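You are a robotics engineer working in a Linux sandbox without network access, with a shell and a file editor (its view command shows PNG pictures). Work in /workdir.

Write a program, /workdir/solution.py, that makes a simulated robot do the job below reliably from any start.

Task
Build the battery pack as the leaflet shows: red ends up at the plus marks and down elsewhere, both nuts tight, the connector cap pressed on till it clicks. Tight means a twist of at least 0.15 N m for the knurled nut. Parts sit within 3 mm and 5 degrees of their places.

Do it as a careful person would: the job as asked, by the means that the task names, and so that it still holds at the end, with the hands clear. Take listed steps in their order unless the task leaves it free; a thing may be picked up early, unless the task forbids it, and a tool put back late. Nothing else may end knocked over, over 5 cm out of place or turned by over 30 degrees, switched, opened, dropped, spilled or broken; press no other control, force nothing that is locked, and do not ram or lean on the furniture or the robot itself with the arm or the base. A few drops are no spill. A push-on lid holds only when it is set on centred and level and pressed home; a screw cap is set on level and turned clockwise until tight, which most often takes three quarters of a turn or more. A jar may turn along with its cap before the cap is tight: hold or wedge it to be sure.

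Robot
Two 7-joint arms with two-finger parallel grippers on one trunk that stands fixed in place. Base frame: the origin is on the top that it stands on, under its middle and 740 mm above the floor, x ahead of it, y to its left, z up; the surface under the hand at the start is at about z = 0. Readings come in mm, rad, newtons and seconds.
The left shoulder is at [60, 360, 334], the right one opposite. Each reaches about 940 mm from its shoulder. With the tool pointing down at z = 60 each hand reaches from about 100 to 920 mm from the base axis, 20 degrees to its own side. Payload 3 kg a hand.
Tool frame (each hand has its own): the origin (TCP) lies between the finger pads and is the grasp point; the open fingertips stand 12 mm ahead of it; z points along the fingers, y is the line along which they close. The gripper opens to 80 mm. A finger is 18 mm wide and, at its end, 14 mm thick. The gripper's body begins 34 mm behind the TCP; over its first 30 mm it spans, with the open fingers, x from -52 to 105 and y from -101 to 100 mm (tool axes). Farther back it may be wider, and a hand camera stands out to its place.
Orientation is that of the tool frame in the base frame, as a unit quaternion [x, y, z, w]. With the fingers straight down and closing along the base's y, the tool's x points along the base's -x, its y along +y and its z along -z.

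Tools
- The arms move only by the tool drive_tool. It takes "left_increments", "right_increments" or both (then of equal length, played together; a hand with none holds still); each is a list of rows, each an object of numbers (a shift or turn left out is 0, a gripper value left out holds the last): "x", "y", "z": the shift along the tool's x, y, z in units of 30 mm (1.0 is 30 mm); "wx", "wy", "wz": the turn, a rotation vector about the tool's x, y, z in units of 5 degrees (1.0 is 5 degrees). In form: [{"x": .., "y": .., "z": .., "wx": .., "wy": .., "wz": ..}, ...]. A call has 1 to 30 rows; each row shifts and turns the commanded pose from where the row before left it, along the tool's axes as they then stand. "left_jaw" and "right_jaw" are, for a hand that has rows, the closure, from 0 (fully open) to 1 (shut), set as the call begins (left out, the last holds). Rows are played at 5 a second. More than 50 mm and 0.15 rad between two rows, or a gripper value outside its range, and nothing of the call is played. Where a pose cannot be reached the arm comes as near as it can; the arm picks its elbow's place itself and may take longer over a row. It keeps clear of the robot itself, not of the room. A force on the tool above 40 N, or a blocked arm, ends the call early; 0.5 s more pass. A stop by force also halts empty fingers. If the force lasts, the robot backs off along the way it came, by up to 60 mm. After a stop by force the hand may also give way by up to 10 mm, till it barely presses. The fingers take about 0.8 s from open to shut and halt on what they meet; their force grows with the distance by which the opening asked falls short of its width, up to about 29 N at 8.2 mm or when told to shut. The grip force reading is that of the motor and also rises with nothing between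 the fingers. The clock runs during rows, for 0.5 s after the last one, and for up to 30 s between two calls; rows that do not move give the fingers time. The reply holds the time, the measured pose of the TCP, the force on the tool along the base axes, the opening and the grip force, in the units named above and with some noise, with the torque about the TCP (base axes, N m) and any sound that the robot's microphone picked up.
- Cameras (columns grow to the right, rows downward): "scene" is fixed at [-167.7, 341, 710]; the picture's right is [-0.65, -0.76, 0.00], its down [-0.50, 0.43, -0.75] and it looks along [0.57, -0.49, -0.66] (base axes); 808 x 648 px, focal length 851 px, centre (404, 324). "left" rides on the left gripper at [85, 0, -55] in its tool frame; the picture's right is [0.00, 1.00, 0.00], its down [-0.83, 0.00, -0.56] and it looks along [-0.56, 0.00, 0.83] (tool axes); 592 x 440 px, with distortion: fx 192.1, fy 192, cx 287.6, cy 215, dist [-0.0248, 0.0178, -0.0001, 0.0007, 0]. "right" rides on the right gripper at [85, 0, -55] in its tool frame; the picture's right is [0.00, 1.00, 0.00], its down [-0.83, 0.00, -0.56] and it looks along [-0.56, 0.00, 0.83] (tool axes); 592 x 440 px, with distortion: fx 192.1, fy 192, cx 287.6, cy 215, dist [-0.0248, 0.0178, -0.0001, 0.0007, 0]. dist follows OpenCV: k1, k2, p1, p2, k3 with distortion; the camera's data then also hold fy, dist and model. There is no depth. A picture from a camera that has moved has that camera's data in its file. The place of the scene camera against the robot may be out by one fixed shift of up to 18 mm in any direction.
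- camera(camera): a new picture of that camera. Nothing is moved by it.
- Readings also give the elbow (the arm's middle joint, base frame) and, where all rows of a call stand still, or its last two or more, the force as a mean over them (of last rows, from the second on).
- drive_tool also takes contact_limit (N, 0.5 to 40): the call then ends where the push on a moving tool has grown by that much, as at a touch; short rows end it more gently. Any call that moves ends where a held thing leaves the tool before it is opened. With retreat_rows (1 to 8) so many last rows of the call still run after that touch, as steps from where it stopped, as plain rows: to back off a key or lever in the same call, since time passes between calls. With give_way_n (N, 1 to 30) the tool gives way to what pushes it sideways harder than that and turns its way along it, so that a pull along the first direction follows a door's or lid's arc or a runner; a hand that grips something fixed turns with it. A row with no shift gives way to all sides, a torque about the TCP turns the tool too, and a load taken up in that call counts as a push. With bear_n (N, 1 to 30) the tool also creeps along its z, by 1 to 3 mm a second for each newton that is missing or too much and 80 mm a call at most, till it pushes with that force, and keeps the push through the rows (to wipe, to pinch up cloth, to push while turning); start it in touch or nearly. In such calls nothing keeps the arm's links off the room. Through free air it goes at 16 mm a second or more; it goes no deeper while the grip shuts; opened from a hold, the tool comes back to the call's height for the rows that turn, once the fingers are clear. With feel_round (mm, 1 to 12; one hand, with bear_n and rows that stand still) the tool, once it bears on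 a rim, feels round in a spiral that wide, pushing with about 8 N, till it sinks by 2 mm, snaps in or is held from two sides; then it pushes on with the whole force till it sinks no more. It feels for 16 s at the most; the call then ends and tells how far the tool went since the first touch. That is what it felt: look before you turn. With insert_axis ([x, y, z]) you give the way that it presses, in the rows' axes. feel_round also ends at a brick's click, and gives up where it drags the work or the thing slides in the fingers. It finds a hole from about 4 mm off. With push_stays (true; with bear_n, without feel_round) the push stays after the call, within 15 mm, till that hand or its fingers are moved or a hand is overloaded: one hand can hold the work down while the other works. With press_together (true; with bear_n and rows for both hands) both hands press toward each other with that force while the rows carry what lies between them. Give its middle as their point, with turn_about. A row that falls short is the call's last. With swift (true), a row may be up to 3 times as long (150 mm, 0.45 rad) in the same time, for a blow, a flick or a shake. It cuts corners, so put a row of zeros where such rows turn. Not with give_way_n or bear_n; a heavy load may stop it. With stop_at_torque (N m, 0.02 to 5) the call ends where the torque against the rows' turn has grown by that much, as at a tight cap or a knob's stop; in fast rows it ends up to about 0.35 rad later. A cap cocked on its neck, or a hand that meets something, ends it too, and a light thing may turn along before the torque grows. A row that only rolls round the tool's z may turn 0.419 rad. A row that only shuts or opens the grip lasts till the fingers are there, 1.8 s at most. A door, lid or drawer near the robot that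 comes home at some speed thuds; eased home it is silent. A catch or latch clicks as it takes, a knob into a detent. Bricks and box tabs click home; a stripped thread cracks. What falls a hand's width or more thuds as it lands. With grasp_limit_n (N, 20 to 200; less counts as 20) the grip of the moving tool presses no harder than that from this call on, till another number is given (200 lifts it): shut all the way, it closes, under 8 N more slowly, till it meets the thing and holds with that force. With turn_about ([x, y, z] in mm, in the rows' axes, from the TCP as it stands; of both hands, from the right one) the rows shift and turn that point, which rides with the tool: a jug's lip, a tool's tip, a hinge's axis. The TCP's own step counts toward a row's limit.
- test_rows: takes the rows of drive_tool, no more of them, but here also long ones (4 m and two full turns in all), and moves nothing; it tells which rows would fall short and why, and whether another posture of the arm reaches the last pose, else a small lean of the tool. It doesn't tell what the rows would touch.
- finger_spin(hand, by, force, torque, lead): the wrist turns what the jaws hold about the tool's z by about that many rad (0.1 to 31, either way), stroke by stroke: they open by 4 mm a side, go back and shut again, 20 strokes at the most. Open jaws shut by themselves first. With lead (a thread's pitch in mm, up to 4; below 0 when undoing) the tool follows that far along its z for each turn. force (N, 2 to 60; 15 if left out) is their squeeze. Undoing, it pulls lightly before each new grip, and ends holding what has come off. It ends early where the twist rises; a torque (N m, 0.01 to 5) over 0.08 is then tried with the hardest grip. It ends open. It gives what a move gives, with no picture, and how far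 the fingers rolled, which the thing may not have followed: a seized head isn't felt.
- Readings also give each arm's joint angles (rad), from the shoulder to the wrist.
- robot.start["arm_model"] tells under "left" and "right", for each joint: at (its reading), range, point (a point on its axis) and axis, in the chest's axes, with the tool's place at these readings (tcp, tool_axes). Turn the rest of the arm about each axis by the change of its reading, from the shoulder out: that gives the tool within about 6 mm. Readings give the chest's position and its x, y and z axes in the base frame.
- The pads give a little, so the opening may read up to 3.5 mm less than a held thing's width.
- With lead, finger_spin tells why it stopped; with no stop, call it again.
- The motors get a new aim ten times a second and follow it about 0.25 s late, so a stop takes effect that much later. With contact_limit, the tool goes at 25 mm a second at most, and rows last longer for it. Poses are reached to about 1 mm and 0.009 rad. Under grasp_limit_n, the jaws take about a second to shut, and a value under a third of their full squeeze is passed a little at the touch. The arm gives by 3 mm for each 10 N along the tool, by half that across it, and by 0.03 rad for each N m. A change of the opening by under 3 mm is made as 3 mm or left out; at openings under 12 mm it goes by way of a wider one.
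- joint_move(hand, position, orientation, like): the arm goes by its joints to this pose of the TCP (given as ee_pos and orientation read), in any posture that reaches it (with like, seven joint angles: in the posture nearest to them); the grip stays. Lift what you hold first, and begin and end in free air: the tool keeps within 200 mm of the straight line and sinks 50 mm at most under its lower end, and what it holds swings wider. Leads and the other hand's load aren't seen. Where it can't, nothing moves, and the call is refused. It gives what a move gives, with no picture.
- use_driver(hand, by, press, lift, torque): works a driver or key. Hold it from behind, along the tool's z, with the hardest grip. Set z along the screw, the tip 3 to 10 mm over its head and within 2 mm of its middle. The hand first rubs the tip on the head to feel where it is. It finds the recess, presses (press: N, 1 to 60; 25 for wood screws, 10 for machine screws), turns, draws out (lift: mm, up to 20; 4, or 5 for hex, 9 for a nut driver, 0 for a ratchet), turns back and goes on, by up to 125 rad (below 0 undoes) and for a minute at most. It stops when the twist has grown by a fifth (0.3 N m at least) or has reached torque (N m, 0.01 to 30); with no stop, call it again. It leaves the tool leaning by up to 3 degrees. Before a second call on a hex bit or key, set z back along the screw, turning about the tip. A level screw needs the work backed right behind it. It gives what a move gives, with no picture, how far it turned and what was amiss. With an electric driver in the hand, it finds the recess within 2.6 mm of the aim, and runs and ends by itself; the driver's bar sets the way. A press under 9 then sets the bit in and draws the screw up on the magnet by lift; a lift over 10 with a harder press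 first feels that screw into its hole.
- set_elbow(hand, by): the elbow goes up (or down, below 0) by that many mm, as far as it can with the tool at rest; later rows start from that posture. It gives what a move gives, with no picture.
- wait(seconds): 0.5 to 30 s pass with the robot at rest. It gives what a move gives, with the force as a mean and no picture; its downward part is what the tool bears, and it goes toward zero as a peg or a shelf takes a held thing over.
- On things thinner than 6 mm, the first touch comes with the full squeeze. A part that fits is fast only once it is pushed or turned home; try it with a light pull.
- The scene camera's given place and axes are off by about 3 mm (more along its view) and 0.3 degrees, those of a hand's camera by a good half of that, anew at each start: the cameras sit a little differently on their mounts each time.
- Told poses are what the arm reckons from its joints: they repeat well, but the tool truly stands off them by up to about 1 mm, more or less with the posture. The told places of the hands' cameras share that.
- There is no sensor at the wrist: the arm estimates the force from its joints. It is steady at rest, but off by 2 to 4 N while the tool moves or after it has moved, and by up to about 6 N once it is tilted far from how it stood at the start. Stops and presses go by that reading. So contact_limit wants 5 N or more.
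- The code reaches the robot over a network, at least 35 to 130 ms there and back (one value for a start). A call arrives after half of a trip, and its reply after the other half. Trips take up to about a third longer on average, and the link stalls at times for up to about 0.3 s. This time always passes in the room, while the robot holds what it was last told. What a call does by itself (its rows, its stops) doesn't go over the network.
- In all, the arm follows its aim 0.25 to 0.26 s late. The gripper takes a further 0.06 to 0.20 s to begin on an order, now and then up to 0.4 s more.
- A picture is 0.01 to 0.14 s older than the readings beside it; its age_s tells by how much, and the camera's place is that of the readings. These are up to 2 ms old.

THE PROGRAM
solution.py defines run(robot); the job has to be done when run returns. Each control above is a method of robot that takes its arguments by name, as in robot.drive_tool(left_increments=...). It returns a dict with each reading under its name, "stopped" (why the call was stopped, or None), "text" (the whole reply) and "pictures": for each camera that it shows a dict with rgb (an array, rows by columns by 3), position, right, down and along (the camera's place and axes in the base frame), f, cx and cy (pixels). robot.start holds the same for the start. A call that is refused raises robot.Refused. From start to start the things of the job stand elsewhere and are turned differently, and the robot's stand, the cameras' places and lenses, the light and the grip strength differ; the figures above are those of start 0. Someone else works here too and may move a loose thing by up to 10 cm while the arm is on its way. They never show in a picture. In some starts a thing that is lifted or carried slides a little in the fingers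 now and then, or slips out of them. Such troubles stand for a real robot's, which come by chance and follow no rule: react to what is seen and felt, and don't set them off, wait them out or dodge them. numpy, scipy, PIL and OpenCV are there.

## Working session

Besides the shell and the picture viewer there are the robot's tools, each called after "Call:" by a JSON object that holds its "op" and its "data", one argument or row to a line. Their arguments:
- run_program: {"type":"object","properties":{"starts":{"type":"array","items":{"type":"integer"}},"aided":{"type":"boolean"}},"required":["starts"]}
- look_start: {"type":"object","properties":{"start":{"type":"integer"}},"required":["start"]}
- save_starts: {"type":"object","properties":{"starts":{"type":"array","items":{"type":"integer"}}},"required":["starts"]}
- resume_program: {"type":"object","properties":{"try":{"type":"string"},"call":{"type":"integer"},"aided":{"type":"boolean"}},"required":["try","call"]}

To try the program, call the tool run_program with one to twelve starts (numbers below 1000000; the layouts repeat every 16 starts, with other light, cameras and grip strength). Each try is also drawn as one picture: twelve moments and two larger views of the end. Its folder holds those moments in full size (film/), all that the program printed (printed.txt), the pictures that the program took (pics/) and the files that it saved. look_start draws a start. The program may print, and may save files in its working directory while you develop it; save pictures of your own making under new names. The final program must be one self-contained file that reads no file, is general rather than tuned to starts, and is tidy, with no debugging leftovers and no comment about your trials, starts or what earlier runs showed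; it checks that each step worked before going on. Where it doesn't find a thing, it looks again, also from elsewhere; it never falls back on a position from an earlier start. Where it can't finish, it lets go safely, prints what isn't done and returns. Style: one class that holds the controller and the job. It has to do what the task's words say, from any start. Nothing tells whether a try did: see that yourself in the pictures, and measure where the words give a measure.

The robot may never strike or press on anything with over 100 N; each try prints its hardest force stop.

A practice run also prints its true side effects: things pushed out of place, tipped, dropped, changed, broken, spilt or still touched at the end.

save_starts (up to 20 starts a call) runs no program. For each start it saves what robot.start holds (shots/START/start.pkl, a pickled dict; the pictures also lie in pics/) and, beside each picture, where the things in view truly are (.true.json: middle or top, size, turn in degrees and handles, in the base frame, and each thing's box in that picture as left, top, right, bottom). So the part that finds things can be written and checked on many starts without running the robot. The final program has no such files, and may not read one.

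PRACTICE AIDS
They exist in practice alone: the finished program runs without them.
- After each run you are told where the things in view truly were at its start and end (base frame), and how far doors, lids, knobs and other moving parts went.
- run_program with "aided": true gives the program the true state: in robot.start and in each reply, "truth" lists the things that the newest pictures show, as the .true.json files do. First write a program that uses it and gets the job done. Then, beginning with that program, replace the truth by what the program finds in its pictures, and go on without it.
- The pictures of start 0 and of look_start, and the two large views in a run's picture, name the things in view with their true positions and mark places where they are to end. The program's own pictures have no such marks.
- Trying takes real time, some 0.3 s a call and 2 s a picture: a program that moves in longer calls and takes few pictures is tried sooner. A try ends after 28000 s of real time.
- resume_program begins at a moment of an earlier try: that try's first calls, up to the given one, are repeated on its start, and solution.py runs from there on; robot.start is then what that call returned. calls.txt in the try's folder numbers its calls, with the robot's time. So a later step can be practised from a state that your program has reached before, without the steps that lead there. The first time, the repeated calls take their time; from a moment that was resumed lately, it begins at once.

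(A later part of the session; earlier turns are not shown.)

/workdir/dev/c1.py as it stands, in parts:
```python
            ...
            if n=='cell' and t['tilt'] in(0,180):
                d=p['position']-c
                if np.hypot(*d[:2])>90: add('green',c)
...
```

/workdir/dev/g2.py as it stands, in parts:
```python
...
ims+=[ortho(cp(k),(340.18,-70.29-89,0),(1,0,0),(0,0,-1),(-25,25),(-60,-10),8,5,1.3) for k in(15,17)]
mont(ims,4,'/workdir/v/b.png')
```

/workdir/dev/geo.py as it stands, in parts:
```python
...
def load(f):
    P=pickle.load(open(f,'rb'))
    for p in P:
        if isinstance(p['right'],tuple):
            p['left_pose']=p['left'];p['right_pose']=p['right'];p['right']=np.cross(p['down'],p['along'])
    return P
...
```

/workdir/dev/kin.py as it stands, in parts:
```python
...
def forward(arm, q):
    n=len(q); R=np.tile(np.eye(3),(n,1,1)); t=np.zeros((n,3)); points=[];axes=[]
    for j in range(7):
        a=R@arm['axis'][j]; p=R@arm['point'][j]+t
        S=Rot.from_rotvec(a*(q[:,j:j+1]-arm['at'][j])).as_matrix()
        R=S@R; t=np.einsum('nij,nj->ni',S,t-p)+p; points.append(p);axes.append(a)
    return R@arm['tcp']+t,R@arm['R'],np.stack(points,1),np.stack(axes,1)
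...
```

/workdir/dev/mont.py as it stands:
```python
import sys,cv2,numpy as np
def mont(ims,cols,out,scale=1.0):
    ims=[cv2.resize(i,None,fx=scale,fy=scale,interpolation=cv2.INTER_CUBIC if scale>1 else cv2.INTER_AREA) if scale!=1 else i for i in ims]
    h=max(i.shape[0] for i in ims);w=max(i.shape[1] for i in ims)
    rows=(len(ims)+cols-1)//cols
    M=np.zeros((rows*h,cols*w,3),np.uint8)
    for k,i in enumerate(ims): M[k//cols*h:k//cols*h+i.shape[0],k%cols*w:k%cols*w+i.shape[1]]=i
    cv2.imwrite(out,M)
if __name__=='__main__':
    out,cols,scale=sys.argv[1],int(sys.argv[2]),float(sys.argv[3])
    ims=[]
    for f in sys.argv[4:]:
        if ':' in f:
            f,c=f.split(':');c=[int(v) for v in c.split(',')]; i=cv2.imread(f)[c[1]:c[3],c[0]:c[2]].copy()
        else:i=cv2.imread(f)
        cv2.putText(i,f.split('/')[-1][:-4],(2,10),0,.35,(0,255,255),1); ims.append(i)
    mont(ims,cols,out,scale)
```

View /workdir/v/a.png

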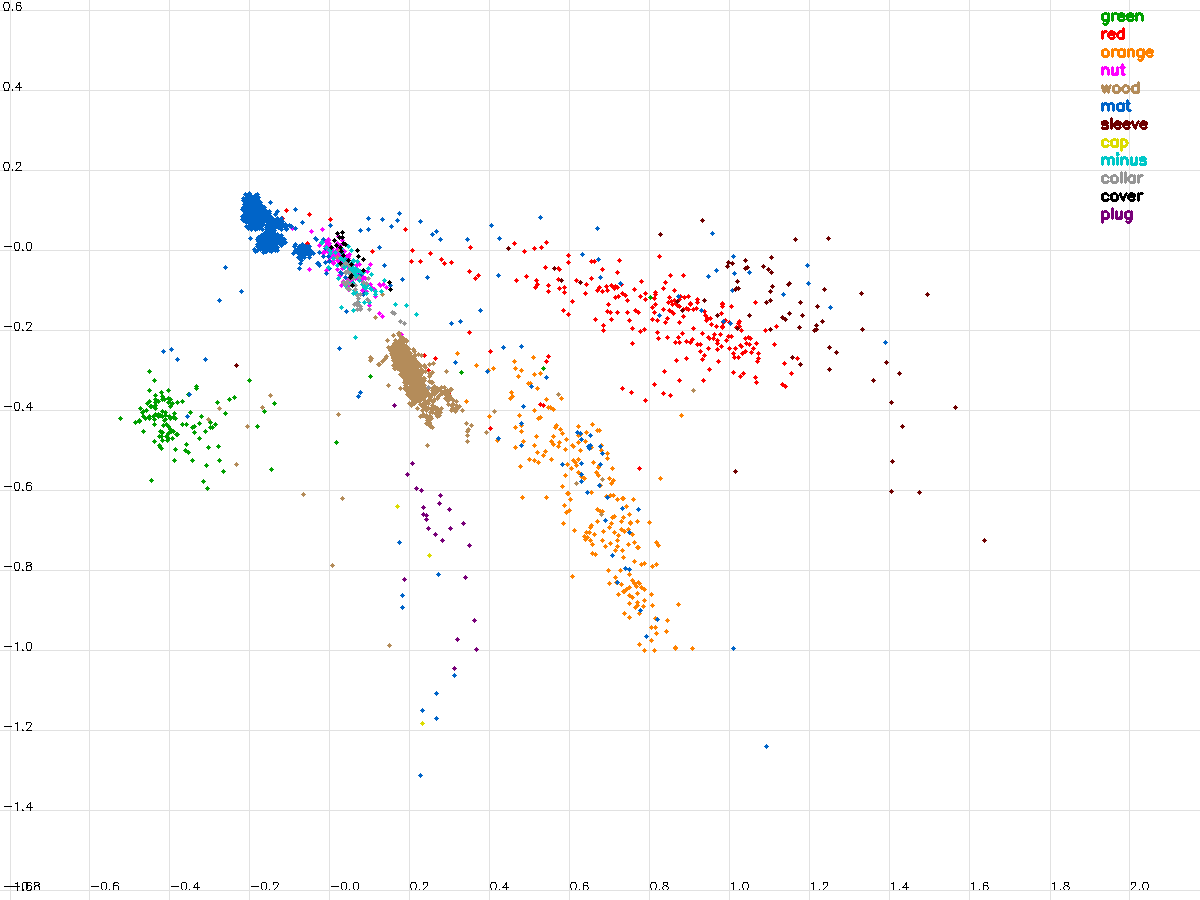

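```bash
mkdir -p /workdir/src; cd /workdir/src; cat > a_geometry.py <<'E'
"""Builds the battery pack of the leaflet from loose parts, by the two hand cameras and by touch.

Lengths are in mm and forces in N. A pose is a 4 x 4 matrix in the robot's base frame.
"""
from itertools import product
from types import SimpleNamespace

import cv2
import numpy as np
from scipy import ndimage
from scipy.spatial.transform import Rotation

MAT, WOOD, GREY, GREEN, RED, ORANGE, YELLOW, HIDDEN = range(8)
UP = np.array([0., 0., 1.])
DOWN = np.diag([-1., 1., -1.])
MAT_TOP = 14.
BASE_TOP = 40.5


# ---------------------------------------------------------------- poses

def turn(axes, degrees):
    """Rotation about the named axes, each as the ones before have left it."""
    return Rotation.from_euler(axes.upper(), degrees, degrees=True).as_matrix()


def pose(position=(0, 0, 0), axes=np.eye(3)):
    matrix = np.eye(4)
    matrix[:3, :3], matrix[:3, 3] = axes, position
    return matrix


def shifted(matrix, by):
    return pose(by) @ matrix


def nudged(matrix, twist):
    """The pose shifted by twist[:3] and turned about its own origin by the rotation vector twist[3:]."""
    return pose(matrix[:3, 3] + twist[:3], Rotation.from_rotvec(twist[3:]).as_matrix() @ matrix[:3, :3])


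def carry(matrix, points):
    return np.asarray(points, float) @ matrix[:3, :3].T + matrix[:3, 3]


def unit(vectors):
    return vectors / np.maximum(np.linalg.norm(vectors, axis=-1, keepdims=True), 1e-9)


def lattice(*ranges):
    return np.array(list(product(*ranges)), float)


def swing(start, end):
    """The smallest rotation that takes one direction into another."""
    return Rotation.align_vectors([end], [start])[0].as_matrix()


# ---------------------------------------------------------------- shapes

def circle(centre, radius):
    """Points and tangents along a level circle."""
    angle = np.linspace(0, 2 * np.pi, int(np.clip(2.5 * radius, 10, 24)), endpoint=False)
    outward = np.c_[np.cos(angle), np.sin(angle), 0 * angle]
    return np.c_[centre + radius * outward, np.cross(UP, outward)]


def line(start, end):
    """Points and tangents along a straight edge, short of its corners."""
    along = np.subtract(end, start)
    count = int(np.clip(np.linalg.norm(along) / 3, 2, 14))
    share = np.linspace(.18, .82, count)[:, None]
    return np.c_[start + share * along, np.tile(unit(along), (count, 1))]


def oblong(centre, half_x, half_y):
    corners = centre + np.array([[-1, -1, 0], [1, -1, 0], [1, 1, 0], [-1, 1, 0]]) * [half_x, half_y, 0]
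    return np.vstack([line(corners[i - 1], corners[i]) for i in range(4)])


def prism(middle, low, high, normals, reach, rim, colour):
    """An upright convex solid: its bounding planes, its corners and points on its skin."""
    middle = np.array([*middle, 0.])
    planes = np.vstack([np.c_[normals, reach + normals @ middle], [0, 0, 1, high], [0, 0, -1, -low]])
    corners = np.vstack([middle + rim + z * UP for z in (low, high)])
    skin = [middle + .6 * rim + z * UP for z in (low, high)]
    skin += [middle + normals * reach[:, None] + (low + share * (high - low)) * UP for share in (.3, .7)]
    return SimpleNamespace(middle=middle, low=low, high=high, planes=planes, corners=corners,
                           skin=np.vstack(skin), colour=colour, radius=None)


def block(middle, half_x, half_y, low, high, colour):
    normals = np.array([[1., 0, 0], [-1, 0, 0], [0, 1, 0], [0, -1, 0]])
    solid = prism(middle, low, high, normals, np.array([half_x, half_x, half_y, half_y]),
                  lattice((-half_x, half_x), (-half_y, half_y), (0,)), colour)
    solid.edges = np.vstack([oblong(solid.middle + z * UP, half_x, half_y) for z in (low, high)]
                            + [line(solid.corners[i], solid.corners[i + 4]) for i in range(4)])
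    return solid


def drum(middle, radius, low, high, colour):
    angle = np.radians(np.arange(0, 360, 22.5))
    normals = np.c_[np.cos(angle), np.sin(angle), 0 * angle]
    solid = prism(middle, low, high, normals, np.full(len(angle), radius), radius * normals, colour)
    solid.radius = radius
    solid.edges = np.vstack([circle(solid.middle + z * UP, radius) for z in (low, high)])
    return solid


def shape(solids, marks=()):
    """A part's model: convex solids, and marks such as the rims of holes."""
    return SimpleNamespace(solids=solids, edges=np.vstack([s.edges for s in solids] + list(marks)),
                           corners=np.vstack([s.corners for s in solids]))


WELLS = lattice((-34.5, -11.5, 11.5, 34.5), (-11.5, 11.5))
RODS = lattice((-60, 60), (0,))
POCKETS = lattice((-23, 23), (0,))
PLUG = np.array([88., 0.])

SHAPES = {
    'cell': shape([drum((0, 0), 9, -32.5, 22.5, GREEN), drum((0, 0), 9, 22.5, 32.5, RED)]),
    'sleeve': shape([drum((0, 0), 6.5, -14.5, 14.5, RED)]),
    'nut': shape([drum((0, 0), 9.8, -3, 7, GREY), drum((0, 0), 7.5, -7, -3, GREY)],
                 [circle(z * UP, 3) for z in (-7, 7)]),
    'cap': shape([block((0, 0), 7, 10.5, -7.5, 7.5, YELLOW)]),
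    'bridge': shape([block((0, 0), 21, 21, -7.5, -3.5, ORANGE), block((0, 0), 6.5, 6.5, -3.5, 7.5, ORANGE)]),
    'collar': shape([block((0, 0), 70, 26, -10, -2, GREY), block((0, 0), 47, 23.5, -2, 9, GREY)]
                    + [drum(rod, 8, -2, 10, GREY) for rod in RODS],
                    [circle((*rod, 10), 2.8) for rod in RODS] + [oblong((*p, 9), 22, 22) for p in POCKETS]),
    'cover': shape([block((0, 0), 70, 26, -3, 3, GREY)],
                   [circle((*rod, 3), 2.8) for rod in RODS] + [oblong((*p, 3), 9, 9) for p in POCKETS]),
    'base': shape([block((0, 0), 70, 26, -26, 0, GREY), block(PLUG, 4, 8, -10, -2.5, YELLOW),
                   block((85, 0), 15, 14, -26, -16, GREY)] + [drum(rod, 2.5, 0, 63.5, GREY) for rod in RODS],
                  [circle((*well, 0), 9.45) for well in WELLS]),
    'mat': shape([block((0, 0), 280, 133, -MAT_TOP, 0, MAT)]),
    'leaflet': shape([block((0, 0), 190, 142, -2, 0, GREY)]),
}


def crossing(planes, start, direction):
    """Where the rays start + t * direction enter and leave a convex solid."""
    rate = direction @ planes[:, :3].T
    rate = np.where(np.abs(rate) < 1e-9, 1e-9, rate)
    t = (planes[:, 3] - start @ planes[:, :3].T) / rate
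    return np.where(rate < 0, t, -np.inf).max(-1), np.where(rate > 0, t, np.inf).min(-1)


def in_sight(eye, points, things):
    """Which of the points none of the things hides from the eye."""
    free = np.ones(len(points), bool)
    for thing in things:
        back = np.linalg.inv(thing.pose)
        start = carry(back, eye)
        rays = carry(back, points) - start
        for solid in SHAPES[thing.kind].solids:
            enter, leave = crossing(solid.planes - [0, 0, 0, .3], start, rays)
            free &= (enter > leave) | (enter > 1) | (leave < 0)
    return free


def thing_at(kind, matrix):
    return SimpleNamespace(kind=kind, pose=matrix)


# ---------------------------------------------------------------- the hand

def finger_points(width, side):
    rows = []
    for z in (12, 6, 0, -6, -14, -22, -30):
        half, inner, outer = (np.interp(z, (-22, -6), ends) for ends in ((10.5, 9), (6, 0), (26, 14)))
        rows.append(lattice(np.linspace(-half, half, 4), side * (width / 2 + np.linspace(inner, outer, 3)), (z,)))
    return np.vstack(rows)


HAND_POINTS = np.vstack(
    [lattice((-20, -7, 7, 20), np.linspace(-100, 100, 17), (-34,)),
     lattice((-22, 22), np.linspace(-100, 100, 17), (-50, -70, -90)),
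     lattice((-52, -41, -30), (-16, -5, 5, 16), (-38, -52, -65, -78))]
    + [lattice((x,), (-12, 0, 12), (z,)) for x, z in
       ((97, -45), (103, -54), (108, -63), (97, -72), (86, -80), (85, -53), (73, -62), (58, -71), (43, -80))]
    + [circle(z * UP, radius)[:, :3] for z, radius in ((-70, 35), (-107, 44), (-130, 48), (-155, 55), (-190, 55))])
E
cat > b_vision.py <<'E'


# ---------------------------------------------------------------- pictures

# Typical colours, as the logarithms of red and of blue over green.
HUES = np.array([(MAT, -.17, .07), (WOOD, .21, -.31), (WOOD, .28, -.42), (GREY, .04, -.05), (GREY, .07, -.12),
                 (GREEN, -.27, -.32), (RED, .48, -.06), (RED, 1., -.2), (RED, 1.3, -.5), (ORANGE, .5, -.42),
                 (ORANGE, .75, -.75), (YELLOW, .18, -.66), (YELLOW, .28, -1.), (GREEN, -.4, -.6)])


def colours_of(image):
    """The colour class of each pixel, with the white balance taken from the mat and the table."""
    smooth = np.log(cv2.GaussianBlur(image, (0, 0), .8) + 4)
    chroma = smooth[..., [0, 2]] - smooth[..., 1:2]

    def nearest(values):
        return (values @ HUES[:, 1:].T - (HUES[:, 1:] ** 2).sum(1) / 2).argmax(-1)

    sample = chroma[:260:6, ::6].reshape(-1, 2)
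    cast = np.zeros(2)
    for _ in range(4):
        index = nearest(sample - cast)
        floor = index < 3
        if floor.sum() > 200:
            cast = np.median(sample[floor] - HUES[np.minimum(index[floor], 1), 1:], axis=0)
    return HUES[nearest(chroma - cast), 0].astype(np.uint8)


def project(view, points):
    local = (points - view.pose[:3, 3]) @ view.pose[:3, :3]
    depth = np.maximum(local[..., 2], 1e-3)
    x, y = np.clip(local[..., 0] / depth, -4, 4), np.clip(local[..., 1] / depth, -4, 4)
    k1, k2, p1, p2, k3 = view.dist
    r = x * x + y * y
    gain = 1 + r * (k1 + r * (k2 + r * k3))
    bent = np.stack([x * gain + 2 * p1 * x * y + p2 * (r + 2 * x * x),
                     y * gain + p1 * (r + 2 * y * y) + 2 * p2 * x * y], -1)
    return bent * view.focal + view.centre


def look_up(image, pixels, outside):
    column, row = np.rint(pixels).astype(int).T
    inside = (column >= 2) & (column < image.shape[1] - 2) & (row >= 2) & (row < image.shape[0] - 2)
    return np.where(inside, image[row * inside, column * inside], outside)


def paint(view, image, points, value, margin):
    """Fills the outline that the points have in the view."""
    outline = cv2.convexHull(np.rint(project(view, points)).astype(np.int32))
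    cv2.fillConvexPoly(image, outline, value)
    cv2.polylines(image, [outline], True, value, margin)


def make_view(picture, hand, mount, tool, width):
    """A picture with its camera's corrected pose, and its colours with the hand itself blanked out."""
    image = picture['rgb'].astype(np.float32)
    axes = np.c_[picture['right'], picture['down'], picture['along']]
    told = pose(picture['position'], Rotation.from_matrix(axes).as_matrix())
    view = SimpleNamespace(hand=hand, pose=told @ mount, image=cv2.GaussianBlur(image, (0, 0), .5),
                           colours=colours_of(image), dist=picture['dist'],
                           focal=np.array([picture['f'], picture['fy']]),
                           centre=np.array([picture['cx'], picture['cy']]) - .5)
    for side in (-1, 1):
        finger = finger_points(width, side)
        for piece in (finger[finger[:, 2] >= -6], finger[finger[:, 2] <= -6]):
            paint(view, view.colours, carry(tool, piece), HIDDEN, 5)
    view.colours[int(project(view, carry(tool, (20, 0, -34)))[1]) - 6:] = HIDDEN
    return view


# ---------------------------------------------------------------- fitting models to edges

def visible_edges(view, thing, others):
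    """Points and tangents of the thing's edges and outlines that the view can see."""
    eye = view.pose[:3, 3]
    model = SHAPES[thing.kind]
    edges = [model.edges]
    for solid in model.solids:
        if solid.radius:
            to_eye = (carry(np.linalg.inv(thing.pose), eye) - solid.middle) * [1, 1, 0]
            cosine = min(1, solid.radius / max(np.linalg.norm(to_eye), 1e-6))
            for side in (-1, 1):
                foot = solid.middle + solid.radius * turn('z', side * np.degrees(np.arccos(cosine))) @ unit(to_eye)
                edges.append(line(foot + solid.low * UP, foot + solid.high * UP))
    edges = np.vstack(edges)
    points, tangents = carry(thing.pose, edges[:, :3]), edges[:, 3:] @ thing.pose[:3, :3].T
    seen = look_up(view.colours, project(view, points), HIDDEN) != HIDDEN
    seen[seen] = in_sight(eye, points[seen], [thing, *others])
    return points[seen], tangents[seen]


def match_edges(view, points, tangents, reach):
    """Looks across each edge for the picture's own.

    Gives how many pixels away it lies, how plain it is, and how that distance answers a shift of the point.
    """
    pixels = project(view, points)
    slopes = (project(view, points[:, None] + .1 * np.eye(3)) - pixels[:, None]) / .1
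    along = unit(np.einsum('ni,nij->nj', tangents, slopes))
    across = along[:, ::-1] * [1, -1]
    steps = np.arange(-reach - 1, reach + 1.01, .25)
    profile = 0
    for aside in (-1, 0, 1):
        grid = ((pixels + aside * along)[:, None] + steps[:, None] * across[:, None]).astype(np.float32)
        profile = profile + cv2.remap(view.image, grid, None, cv2.INTER_CUBIC) / 3
    change = np.linalg.norm(profile[:, 4:] - profile[:, :-4], axis=2)
    change /= np.linalg.norm(profile, axis=2).mean(1, keepdims=True) + 60
    before, here, after, steps = change[:, :-2], change[:, 1:-1], change[:, 2:], steps[3:-3]
    peaks = here * ((here > before) & (here >= after))
    best = np.arange(len(points)), np.argmax(peaks * np.exp(-.5 * (steps / reach) ** 2), 1)
    bend = np.minimum(before[best] - 2 * here[best] + after[best], -1e-9)
    offset = steps[best[1]] + np.clip((before[best] - after[best]) / bend / 8, -.25, .25)
    return offset, np.clip(peaks[best] / .1, 0, 1), np.einsum('nij,nj->ni', slopes, across)


def edge_equations(view, thing, others, reach):
    """Points on the thing's edges with their weighted pull toward the picture's edges."""
    points, tangents = visible_edges(view, thing, others)
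    if not len(points):
        return points, points, np.zeros(0)
    offset, plain, slope = match_edges(view, points, tangents, reach)
    weight = plain * np.clip(1 - (offset / reach) ** 2, 0, 1) / np.sqrt(1 + (4 * offset / reach) ** 2) / .5
    return points, slope * weight[:, None], offset * weight


def twist_rows(points, slopes, frame):
    """How the equations answer a shift along and a turn about the axes of a frame."""
    return np.c_[slopes @ frame[:3, :3], np.cross(points - frame[:3, 3], slopes) @ frame[:3, :3]]


def spread(shift, degrees):
    return np.r_[shift, np.radians(degrees)]


RESTING = spread((5, 5, .1), (.1, .1, 15))
TUMBLED = spread((5, 5, 5), (15, 15, 15))


def fit(thing, views, freedom, others=(), axes=np.eye(3), reaches=(4, 3, 2, 2, 1.5, 1.5)):
    """The thing moved to where its edges match the views, within its freedom along and about the axes."""
    thing = thing_at(thing.kind, thing.pose)
    moved = np.zeros(6)
    for reach in reaches:
        normal, pull = np.diag(freedom ** -2.), -moved / freedom ** 2
        for view in views:
            points, slopes, offsets = edge_equations(view, thing, others, reach)
            rows = twist_rows(points, slopes, pose(thing.pose[:3, 3], axes))
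            normal, pull = normal + rows.T @ rows, pull + rows.T @ offsets
        step = np.linalg.solve(normal, pull)
        moved += step
        thing.pose = nudged(thing.pose, np.r_[axes @ step[:3], axes @ step[3:]])
    thing.edges, thing.colour = agreement(thing, views, others)
    return thing


def agreement(thing, views, others):
    """The shares of the thing's visible edges that are found in the views, and of its skin that has its colour."""
    edges, skin = [np.zeros(3)], [np.zeros(1)]
    for view in views:
        points, tangents = visible_edges(view, thing, others)
        if len(points):
            offset, plain, _ = match_edges(view, points, tangents, 1.5)
            edges.append(plain * np.exp(-(offset / .9) ** 2))
        for solid in SHAPES[thing.kind].solids:
            points = carry(thing.pose, solid.skin)
            found = look_up(view.colours, project(view, points), HIDDEN)
            seen = (found != HIDDEN) & in_sight(view.pose[:3, 3], points, [thing, *others])
            skin.append(found[seen] == solid.colour)
    return np.hstack(edges).mean(), np.hstack(skin).mean()


def calibrate(base, views, mounts):
    """Refines the base's pose and the mounts of both cameras together, and the views with them."""
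    freedom = np.r_[spread((9, 9, .5), (.1, .1, 5)), np.tile(spread((1.5, 1.5, 2.5), (.25, .25, .25)), 2)]
    slots = {'left': slice(6, 12), 'right': slice(12, 18)}
    moved = np.zeros(18)
    for reach in (5, 4, 3, 3, 2, 2, 1.5, 1.5):
        normal, pull = np.diag(freedom ** -2.), -moved / freedom ** 2
        for view in views:
            points, slopes, offsets = edge_equations(view, base, (), reach)
            rows = np.zeros((len(points), 18))
            rows[:, :6] = twist_rows(points, slopes, pose(base.pose[:3, 3]))
            rows[:, slots[view.hand]] = -twist_rows(points, slopes, view.pose)
            normal, pull = normal + rows.T @ rows / 9, pull + rows.T @ offsets / 9
        step = np.linalg.solve(normal, pull)
        moved += step
        base.pose = nudged(base.pose, step[:6])
        for hand, slot in slots.items():
            change = nudged(pose(), step[slot])
            mounts[hand] = mounts[hand] @ change
            for view in views:
                if view.hand == hand:
                    view.pose = view.pose @ change
E
cat > /workdir/dev/lib.py <<'E'
import sys,pickle,glob,time
sys.path.insert(0,'/workdir/dev')
exec(''.join(open(f).read() for f in sorted(glob.glob('/workdir/src/[a-e]_*.py'))))
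from mont import mont
np.set_printoptions(precision=2,suppress=True,linewidth=200)
def loadviews(f,mounts=None):
    P=pickle.load(open(f,'rb'));V=[];T={}
    for p in P:
        for t in p.get('truth') or []: T[(t['name'],tuple(t['centre']))]=t
        if p['cam']=='scene':continue
        h=p['cam']
        if isinstance(p['right'],tuple): p['left_pose']=p['left'];p['right_pose']=p['right'];p['right']=np.cross(p['down'],p['along'])
        v=make_view(p,h,mounts[h] if mounts else pose(),pose(*p[h+'_pose']),p.get(h+'_w',80));v.tag=p['tag'];v.tool=pose(*p[h+'_pose']);V.append(v)
    return V,list(T.values())
PAL=np.array([(200,120,40),(120,170,210),(200,200,200),(0,170,0),(0,0,220),(0,130,255),(0,255,255),(60,0,60)],np.uint8)
def bgr(v): return np.clip(v.image[:,:,::-1],0,255).astype(np.uint8)
def overlay(v,t,size=260,others=(),gain=1.3,pad=14):
    uv=project(v,carry(t.pose,SHAPES[t.kind].corners));c=(uv.max(0)+uv.min(0))/2;s=size/((uv.max(0)-uv.min(0)).max()+pad)
    M=np.array([[s,0,size/2-s*c[0]],[0,s,size/2-s*c[1]]]);im=cv2.warpAffine(bgr(v),M,(size,size),flags=cv2.INTER_CUBIC);im=(255*(im/255.)**(1/gain)).astype(np.uint8)
    P,D=visible_edges(v,t,others)
    if len(P):
        o,pl,_=match_edges(v,P,D,1.5)
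        for u,k in zip(project(v,P),pl*np.exp(-(o/.9)**2)): cv2.circle(im,tuple(np.round((M@np.r_[u,1])*16).astype(int).tolist()),16,(0,255,0) if k>.4 else (255,0,255),-1,cv2.LINE_AA,4)
    return im
def tw(M): return np.r_[M[:3,3],np.degrees(Rotation.from_matrix(M[:3,:3]).as_rotvec())]
E
cd /workdir/dev; cat > t1.py <<'E'
from lib import *
ims=[]
for s in (0,1,2,4,6,7,8,10):
    V,T=loadviews('/workdir/runs/009_start%d/xp.pkl'%s)
    cv=[t for t in T if t['name']=='pack cover'][0]['centre'];b=np.array([cv[0]-4,cv[1]+202,BASE_TOP])
    base=thing_at('base',pose(b+[1.5,-1,0],turn('z',-89)));M={'left':pose(),'right':pose()};t=time.time()
    calibrate(base,V,M);print(s,tw(base.pose)-np.r_[b,0,0,-90],tw(M['left']),tw(M['right']),np.round(agreement(base,V,()),2),round(time.time()-t,1))
    print('    ',np.array([tw(fit(base,[v],RESTING).pose)[[0,1]]-base.pose[:2,3] for v in V if v.tag=='cal']).ravel())
    pickle.dump((base.pose,M),open('/workdir/dev/cal%d.pkl'%s,'wb'))
    if s in(6,1,8): ims+=[PAL[V[k].colours] for k in(3,5,10)]
mont(ims,3,'/workdir/v/a.png',.9)
E
python t1.py
```

```text
0 [ 0.45 -0.37 -0.19  0.01  0.02  0.15] [-0.56 -1.03 -3.1   0.05 -0.06 -0.04] [-1.52  1.06 -2.32  0.01 -0.01  0.08] [0.72 0.91] 0.3
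     [-0.03  0.17  0.03  0.06 -0.21  0.07  0.53  0.   -0.11  0.04  0.03 -0.25]
1 [ 0.56 -0.39 -0.02  0.02  0.03  0.16] [-1.63 -1.48 -1.79 -0.15  0.04  0.01] [-1.08  1.7  -1.8  -0.05  0.22  0.19] [0.69 0.92] 0.3
     [ 0.08 -0.07  0.38  0.02  0.23  0.22 -0.21 -0.04 -0.01 -0.05 -0.21  0.14]
2 [ 0.12 -0.75 -0.14 -0.    0.   -0.05] [ 0.6  -1.14 -1.36  0.31 -0.15  0.07] [ 1.33 -1.09 -1.75  0.07  0.06  0.19] [0.64 0.9 ] 0.3
     [ 0.33  0.01 -0.02 -0.16  0.17  0.57  0.04 -0.7   0.05 -0.28 -0.42  0.46]
4 [-0.03 -0.56 -0.06 -0.02  0.05 -0.01] [-0.37  1.02  1.44 -0.05 -0.19  0.21] [ 1.22 -0.94 -2.67  0.08 -0.05  0.01] [0.66 0.92] 0.3
     [-0.33 -0.18  0.06 -0.06  0.09 -0.25 -0.88  0.16  0.08  0.3   0.18  1.39]
6 [ 0.32  0.15 -0.36 -0.03  0.03  0.11] [ 0.1   0.44 -0.36  0.16  0.02  0.13] [ 2.12  1.72  0.63  0.08 -0.04 -0.03] [0.71 0.92] 0.3
     [-0.26 -0.   -0.09 -0.2   0.02 -0.29 -0.13  0.37 -0.09 -0.08  0.22  0.22]
7 [ 0.59 -0.09 -0.27 -0.01  0.05  0.68] [-0.27  0.58 -0.26 -0.37 -0.03  0.07] [-0.    0.58 -0.16 -0.16 -0.19 -0.09] [0.53 0.86] 0.4
     [-0.16  0.16 -0.6   0.17 -0.87  0.56 -1.69  1.16 -1.89  0.16 -0.61 -0.71]
8 [ 0.17  0.45 -0.34 -0.03  0.02  0.17] [ 0.9   1.14  1.55 -0.04 -0.24  0.04] [ 1.92  1.07 -1.85 -0.03 -0.   -0.08] [0.73 0.9 ] 0.4
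     [-0.34  0.03 -0.08 -0.09 -0.19 -0.17 -0.2   0.19  0.14  0.09  0.23 -0.17]
10 [-0.2  -0.2  -0.18  0.    0.02  0.12] [-0.76 -1.24  0.75 -0.12 -0.21  0.09] [-0.04  0.46  1.5  -0.    0.04  0.  ] [0.68 0.91] 0.4
     [ 0.19  0.11  0.03  0.15 -0.23  0.31  0.04 -0.16 -0.04 -0.11 -0.28 -0.4 ]
```

View /workdir/v/a.png

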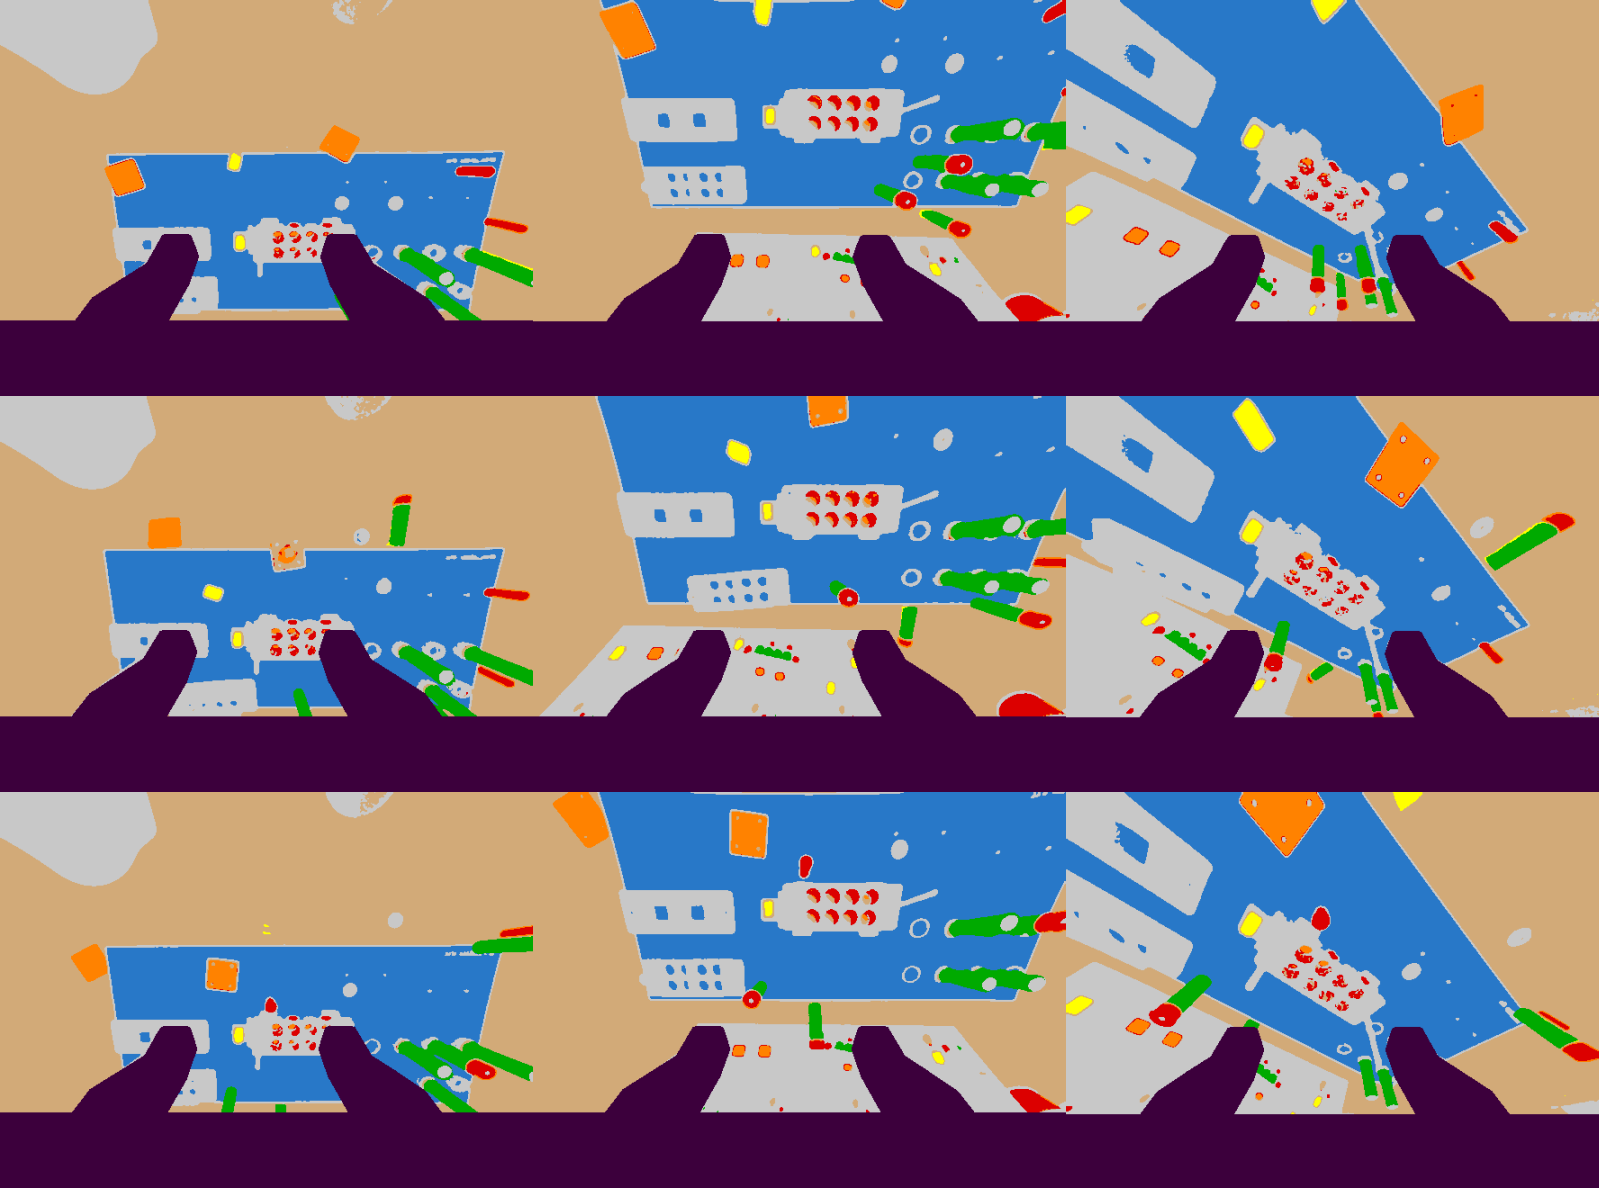

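```bash
cd /workdir/dev; cat > t2.py <<'E'
from lib import *
ims=[]
for s in (7,0):
    B,M=pickle.load(open('cal%d.pkl'%s,'rb'));V,T=loadviews('/workdir/runs/009_start%d/xp.pkl'%s,M)
    ims+=[overlay(V[k],thing_at('base',B),400) for k in(5,10,13,15)]
mont(ims,4,'/workdir/v/a.png')
def ortho(v,M,ra,rb,s):
    A,Bb=np.meshgrid(np.arange(*ra,1/s),np.arange(*rb,1/s));uv=project(v,carry(M,np.stack([A,Bb,0*A],-1))).astype(np.float32)
    im=cv2.remap(bgr(v),uv,None,cv2.INTER_CUBIC)
    for x in range(-400,400,50):
        cv2.line(im,(int((x-ra[0])*s),0),(int((x-ra[0])*s),8),(0,255,255));cv2.putText(im,str(x),(int((x-ra[0])*s),16),0,.35,(255,0,255))
        cv2.line(im,(0,int((x-rb[0])*s)),(8,int((x-rb[0])*s)),(0,255,255));cv2.putText(im,str(x),(8,int((x-rb[0])*s)),0,.35,(255,0,255))
    return im
# mat size
for s in (0,1,8):
    B,M=pickle.load(open('cal%d.pkl'%s,'rb'));V,T=loadviews('/workdir/runs/009_start%d/xp.pkl'%s,M)
    Mm=shifted(B,[0,0,MAT_TOP-B[2,3]]);g=lattice(np.arange(-320,320,.5),np.arange(-160,160,.5),(0,));c=np.array([look_up(v.colours,project(v,carry(Mm,g)),HIDDEN) for v in V[:10]])
    m=((c==MAT).sum(0)>(c==WOOD).sum(0)).reshape(1280,640);print(np.flatnonzero(m.mean(1)>.4)[[0,-1]]/2-320,np.flatnonzero(m.mean(0)>.4)[[0,-1]]/2-160)
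B,M=pickle.load(open('cal1.pkl','rb'));V,T=loadviews('/workdir/runs/009_start1/xp.pkl',M)
ims=[ortho(V[k],pose((613,-80,133),turn('z',-92)@turn('x',a)),(-220,220),(-170,60),1.3) for a in(65,) for k in(0,1,4,5,6,7)]
mont(ims,3,'/workdir/v/b.png')
import json
for s in range(16):
    for t in json.load(open(f'/workdir/shots/{s}/pics/000_left.true.json'))['things']+json.load(open(f'/workdir/shots/{s}/pics/000_right.true.json'))['things']:
        if 'leaf' in t['name'] or 'board' in t['name']: print(s,t)
E
python t2.py | cut -c1-200 | head -20
```

```text
[-274.  274.] [-124.5  124. ]
[-274.  274.] [-124.5  123.5]
[-274.5  274. ] [-124.5  124. ]
```

View /workdir/v/a.png

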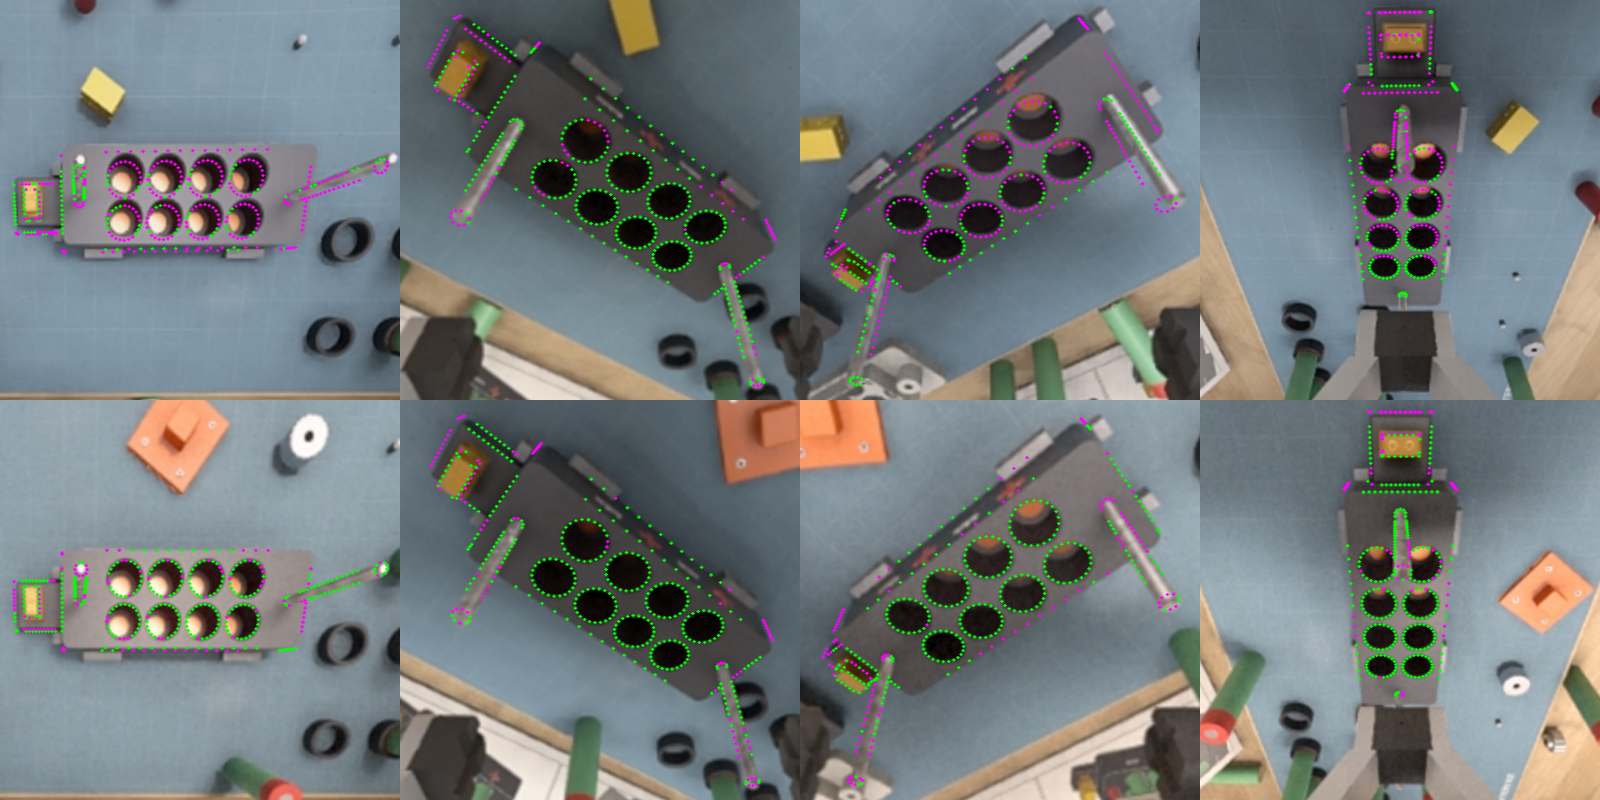

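View /workdir/v/b.png

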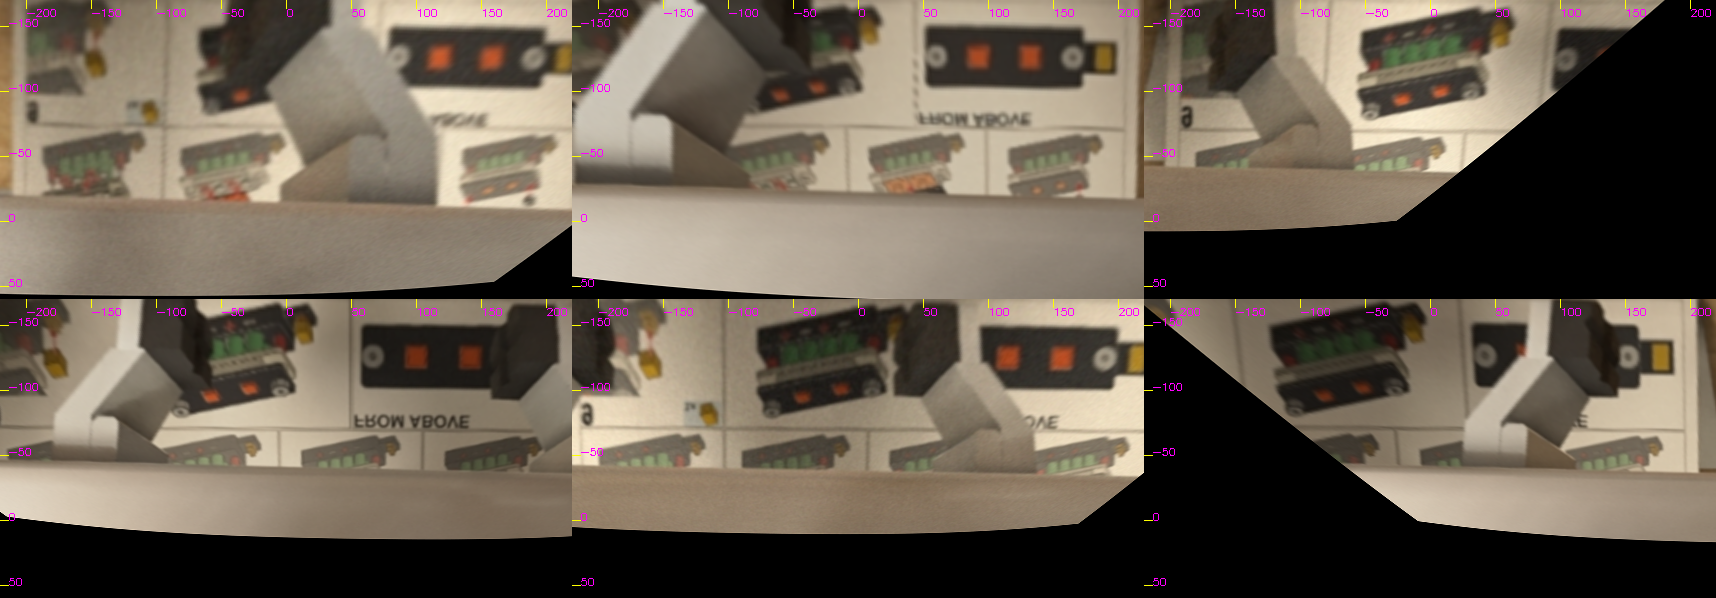

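```bash
cd /workdir/dev; sed -i 's|np.sqrt(1 + (4 \* offset / reach) \*\* 2) / .5|np.sqrt(1 + (2.5 * offset / reach) ** 2) / .5|; s|for reach in (5, 4, 3, 3, 2, 2, 1.5, 1.5):|for reach in (7, 7, 6, 6, 5, 5, 4, 4, 3, 3, 2, 2, 1.5, 1.5):|' ../src/b_vision.py; sed -i "s/block((0, 0), 280, 133, -MAT_TOP/block((0, 0), 278, 128, -MAT_TOP/" ../src/a_geometry.py; python t1.py | grep -v "^   "; cat > t2.py <<'E'
from lib import *
from scipy.optimize import minimize
for s,c,yaw in((1,(613,-80,133),-92),(0,(592,-104,133),-89)):
    B,M=pickle.load(open('cal%d.pkl'%s,'rb'));V,T=loadviews('/workdir/runs/009_start%d/xp.pkl'%s,M)
    def frame(p): return pose((c[0]+p[0],c[1],0),turn('z',yaw)@turn('x',p[1]))
    def cost(p):
        g=carry(frame(p),lattice(np.arange(-180,180,2),np.arange(10,140,2),(0,)));I=[];
        for v in V[:10]:
            uv=project(v,g);i=look_up(np.log(v.image[...,1]+10),uv,np.nan);i[look_up(v.colours,uv,HIDDEN)==HIDDEN]=np.nan;I.append(i-np.nanmedian(i))
        return np.nanmean(np.nanstd(I,0))
    best=min((cost((a,b)),a,b) for a in range(-120,-60,6) for b in range(45,70,4));r=minimize(cost,best[1:],method='Nelder-Mead');print(r.x,r.fun)
def ortho(v,M,ra,rb,s):
    A,Bb=np.meshgrid(np.arange(*ra,1/s),np.arange(*rb,1/s));uv=project(v,carry(M,np.stack([A,Bb,0*A],-1))).astype(np.float32)
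    im=cv2.remap(bgr(v),uv,None,cv2.INTER_CUBIC)
    for x in range(-400,400,50):
        cv2.line(im,(int((x-ra[0])*s),0),(int((x-ra[0])*s),8),(0,255,255));cv2.putText(im,str(x),(int((x-ra[0])*s),16),0,.35,(255,0,255))
        cv2.line(im,(0,int((x-rb[0])*s)),(8,int((x-rb[0])*s)),(0,255,255));cv2.putText(im,str(x),(8,int((x-rb[0])*s)),0,.35,(255,0,255))
    return im
ims=[ortho(V[k],frame(r.x),(-240,240),(-20,150),1.3) for k in(4,7)]
p=pickle.load(open('/workdir/shots/0/start.pkl','rb'))['pictures']['scene'];v=SimpleNamespace(pose=pose(p['position'],np.c_[p['right'],p['down'],p['along']]),dist=np.zeros(5),focal=p['f'],centre=np.array([p['cx'],p['cy']]),image=p['rgb'])
ims.append(ortho(v,frame(r.x),(-240,240),(-20,360),1.3))
cv2.imwrite('/workdir/v/b.png',np.hstack([np.vstack([ims[0],ims[1],ims[0][:52]*0])[:494],ims[2]]))
E
python t2.py 2>/dev/null
```

```text
0 [ 0.44 -0.36 -0.16  0.01  0.03  0.1 ] [-0.52 -1.05 -3.16  0.04 -0.07 -0.03] [-1.6   1.06 -2.27  0.01  0.02  0.08] [0.72 0.91] 0.6
1 [ 0.57 -0.37 -0.01  0.    0.04  0.08] [-1.52 -1.62 -1.83 -0.2   0.02  0.03] [-1.23  1.63 -1.67 -0.07  0.27  0.21] [0.69 0.91] 0.6
2 [-0.02 -0.78 -0.16 -0.01  0.   -0.1 ] [ 0.67 -1.23 -1.31  0.31 -0.18  0.09] [ 1.49 -1.39 -2.01  0.03  0.02  0.19] [0.64 0.9 ] 0.6
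4 [-0.16 -0.43 -0.06 -0.03  0.07 -0.04] [-0.38  0.94  1.4  -0.06 -0.17  0.22] [ 1.42 -1.1  -2.83  0.07 -0.07  0.02] [0.67 0.91] 0.6
6 [ 0.33  0.17 -0.37 -0.05  0.04  0.09] [ 0.14  0.46 -0.35  0.17  0.02  0.13] [ 2.02  1.77  0.77  0.08 -0.   -0.03] [0.71 0.92] 0.7
7 [ 0.17  0.31 -0.32 -0.01  0.06  0.06] [ 0.03  0.84 -0.18 -0.29 -0.03  0.14] [-1.1   2.5   3.7   0.06  0.11 -0.2 ] [0.72 0.91] 0.7
8 [ 0.14  0.47 -0.34 -0.04  0.03  0.1 ] [ 0.93  1.18  1.63 -0.03 -0.25  0.05] [ 1.97  1.09 -1.83 -0.03 -0.   -0.08] [0.72 0.9 ] 0.7
10 [-0.22 -0.25 -0.2  -0.03  0.04  0.05] [-0.7  -1.32  0.81 -0.13 -0.25  0.09] [-0.37  0.33  1.91 -0.04  0.12  0.  ] [0.68 0.92] 0.7
[-98.92  60.2 ] 0.13388478755950928
[-97.83  60.4 ] 0.13254109025001526
```

View /workdir/v/b.png

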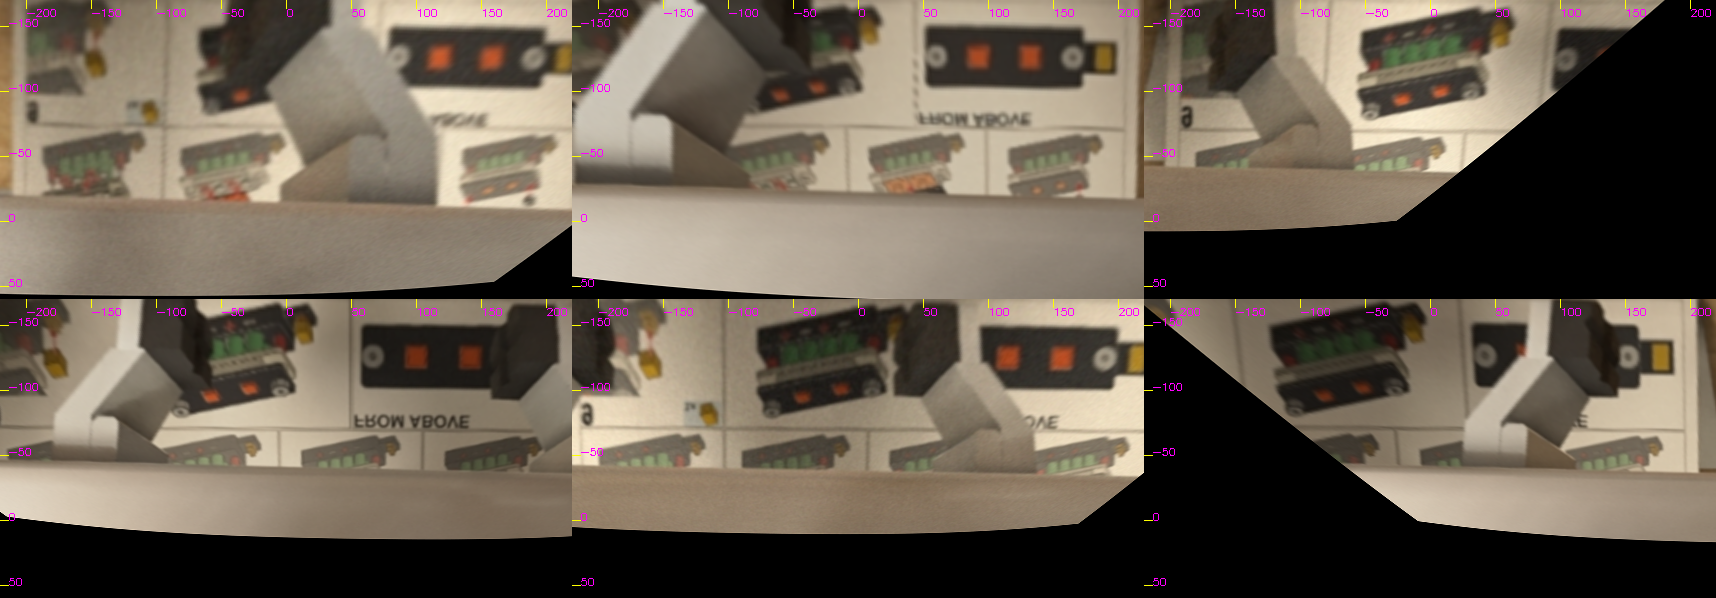

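```bash
cd /workdir/dev; sed -i 's|^cv2.imwrite.*|mont(ims,3,"/workdir/v/b.png",.8)|' t2.py; python -W ignore t2.py
```

```text
[-98.92  60.2 ] 0.13388478755950928
[-97.83  60.4 ] 0.13254109025001526
```

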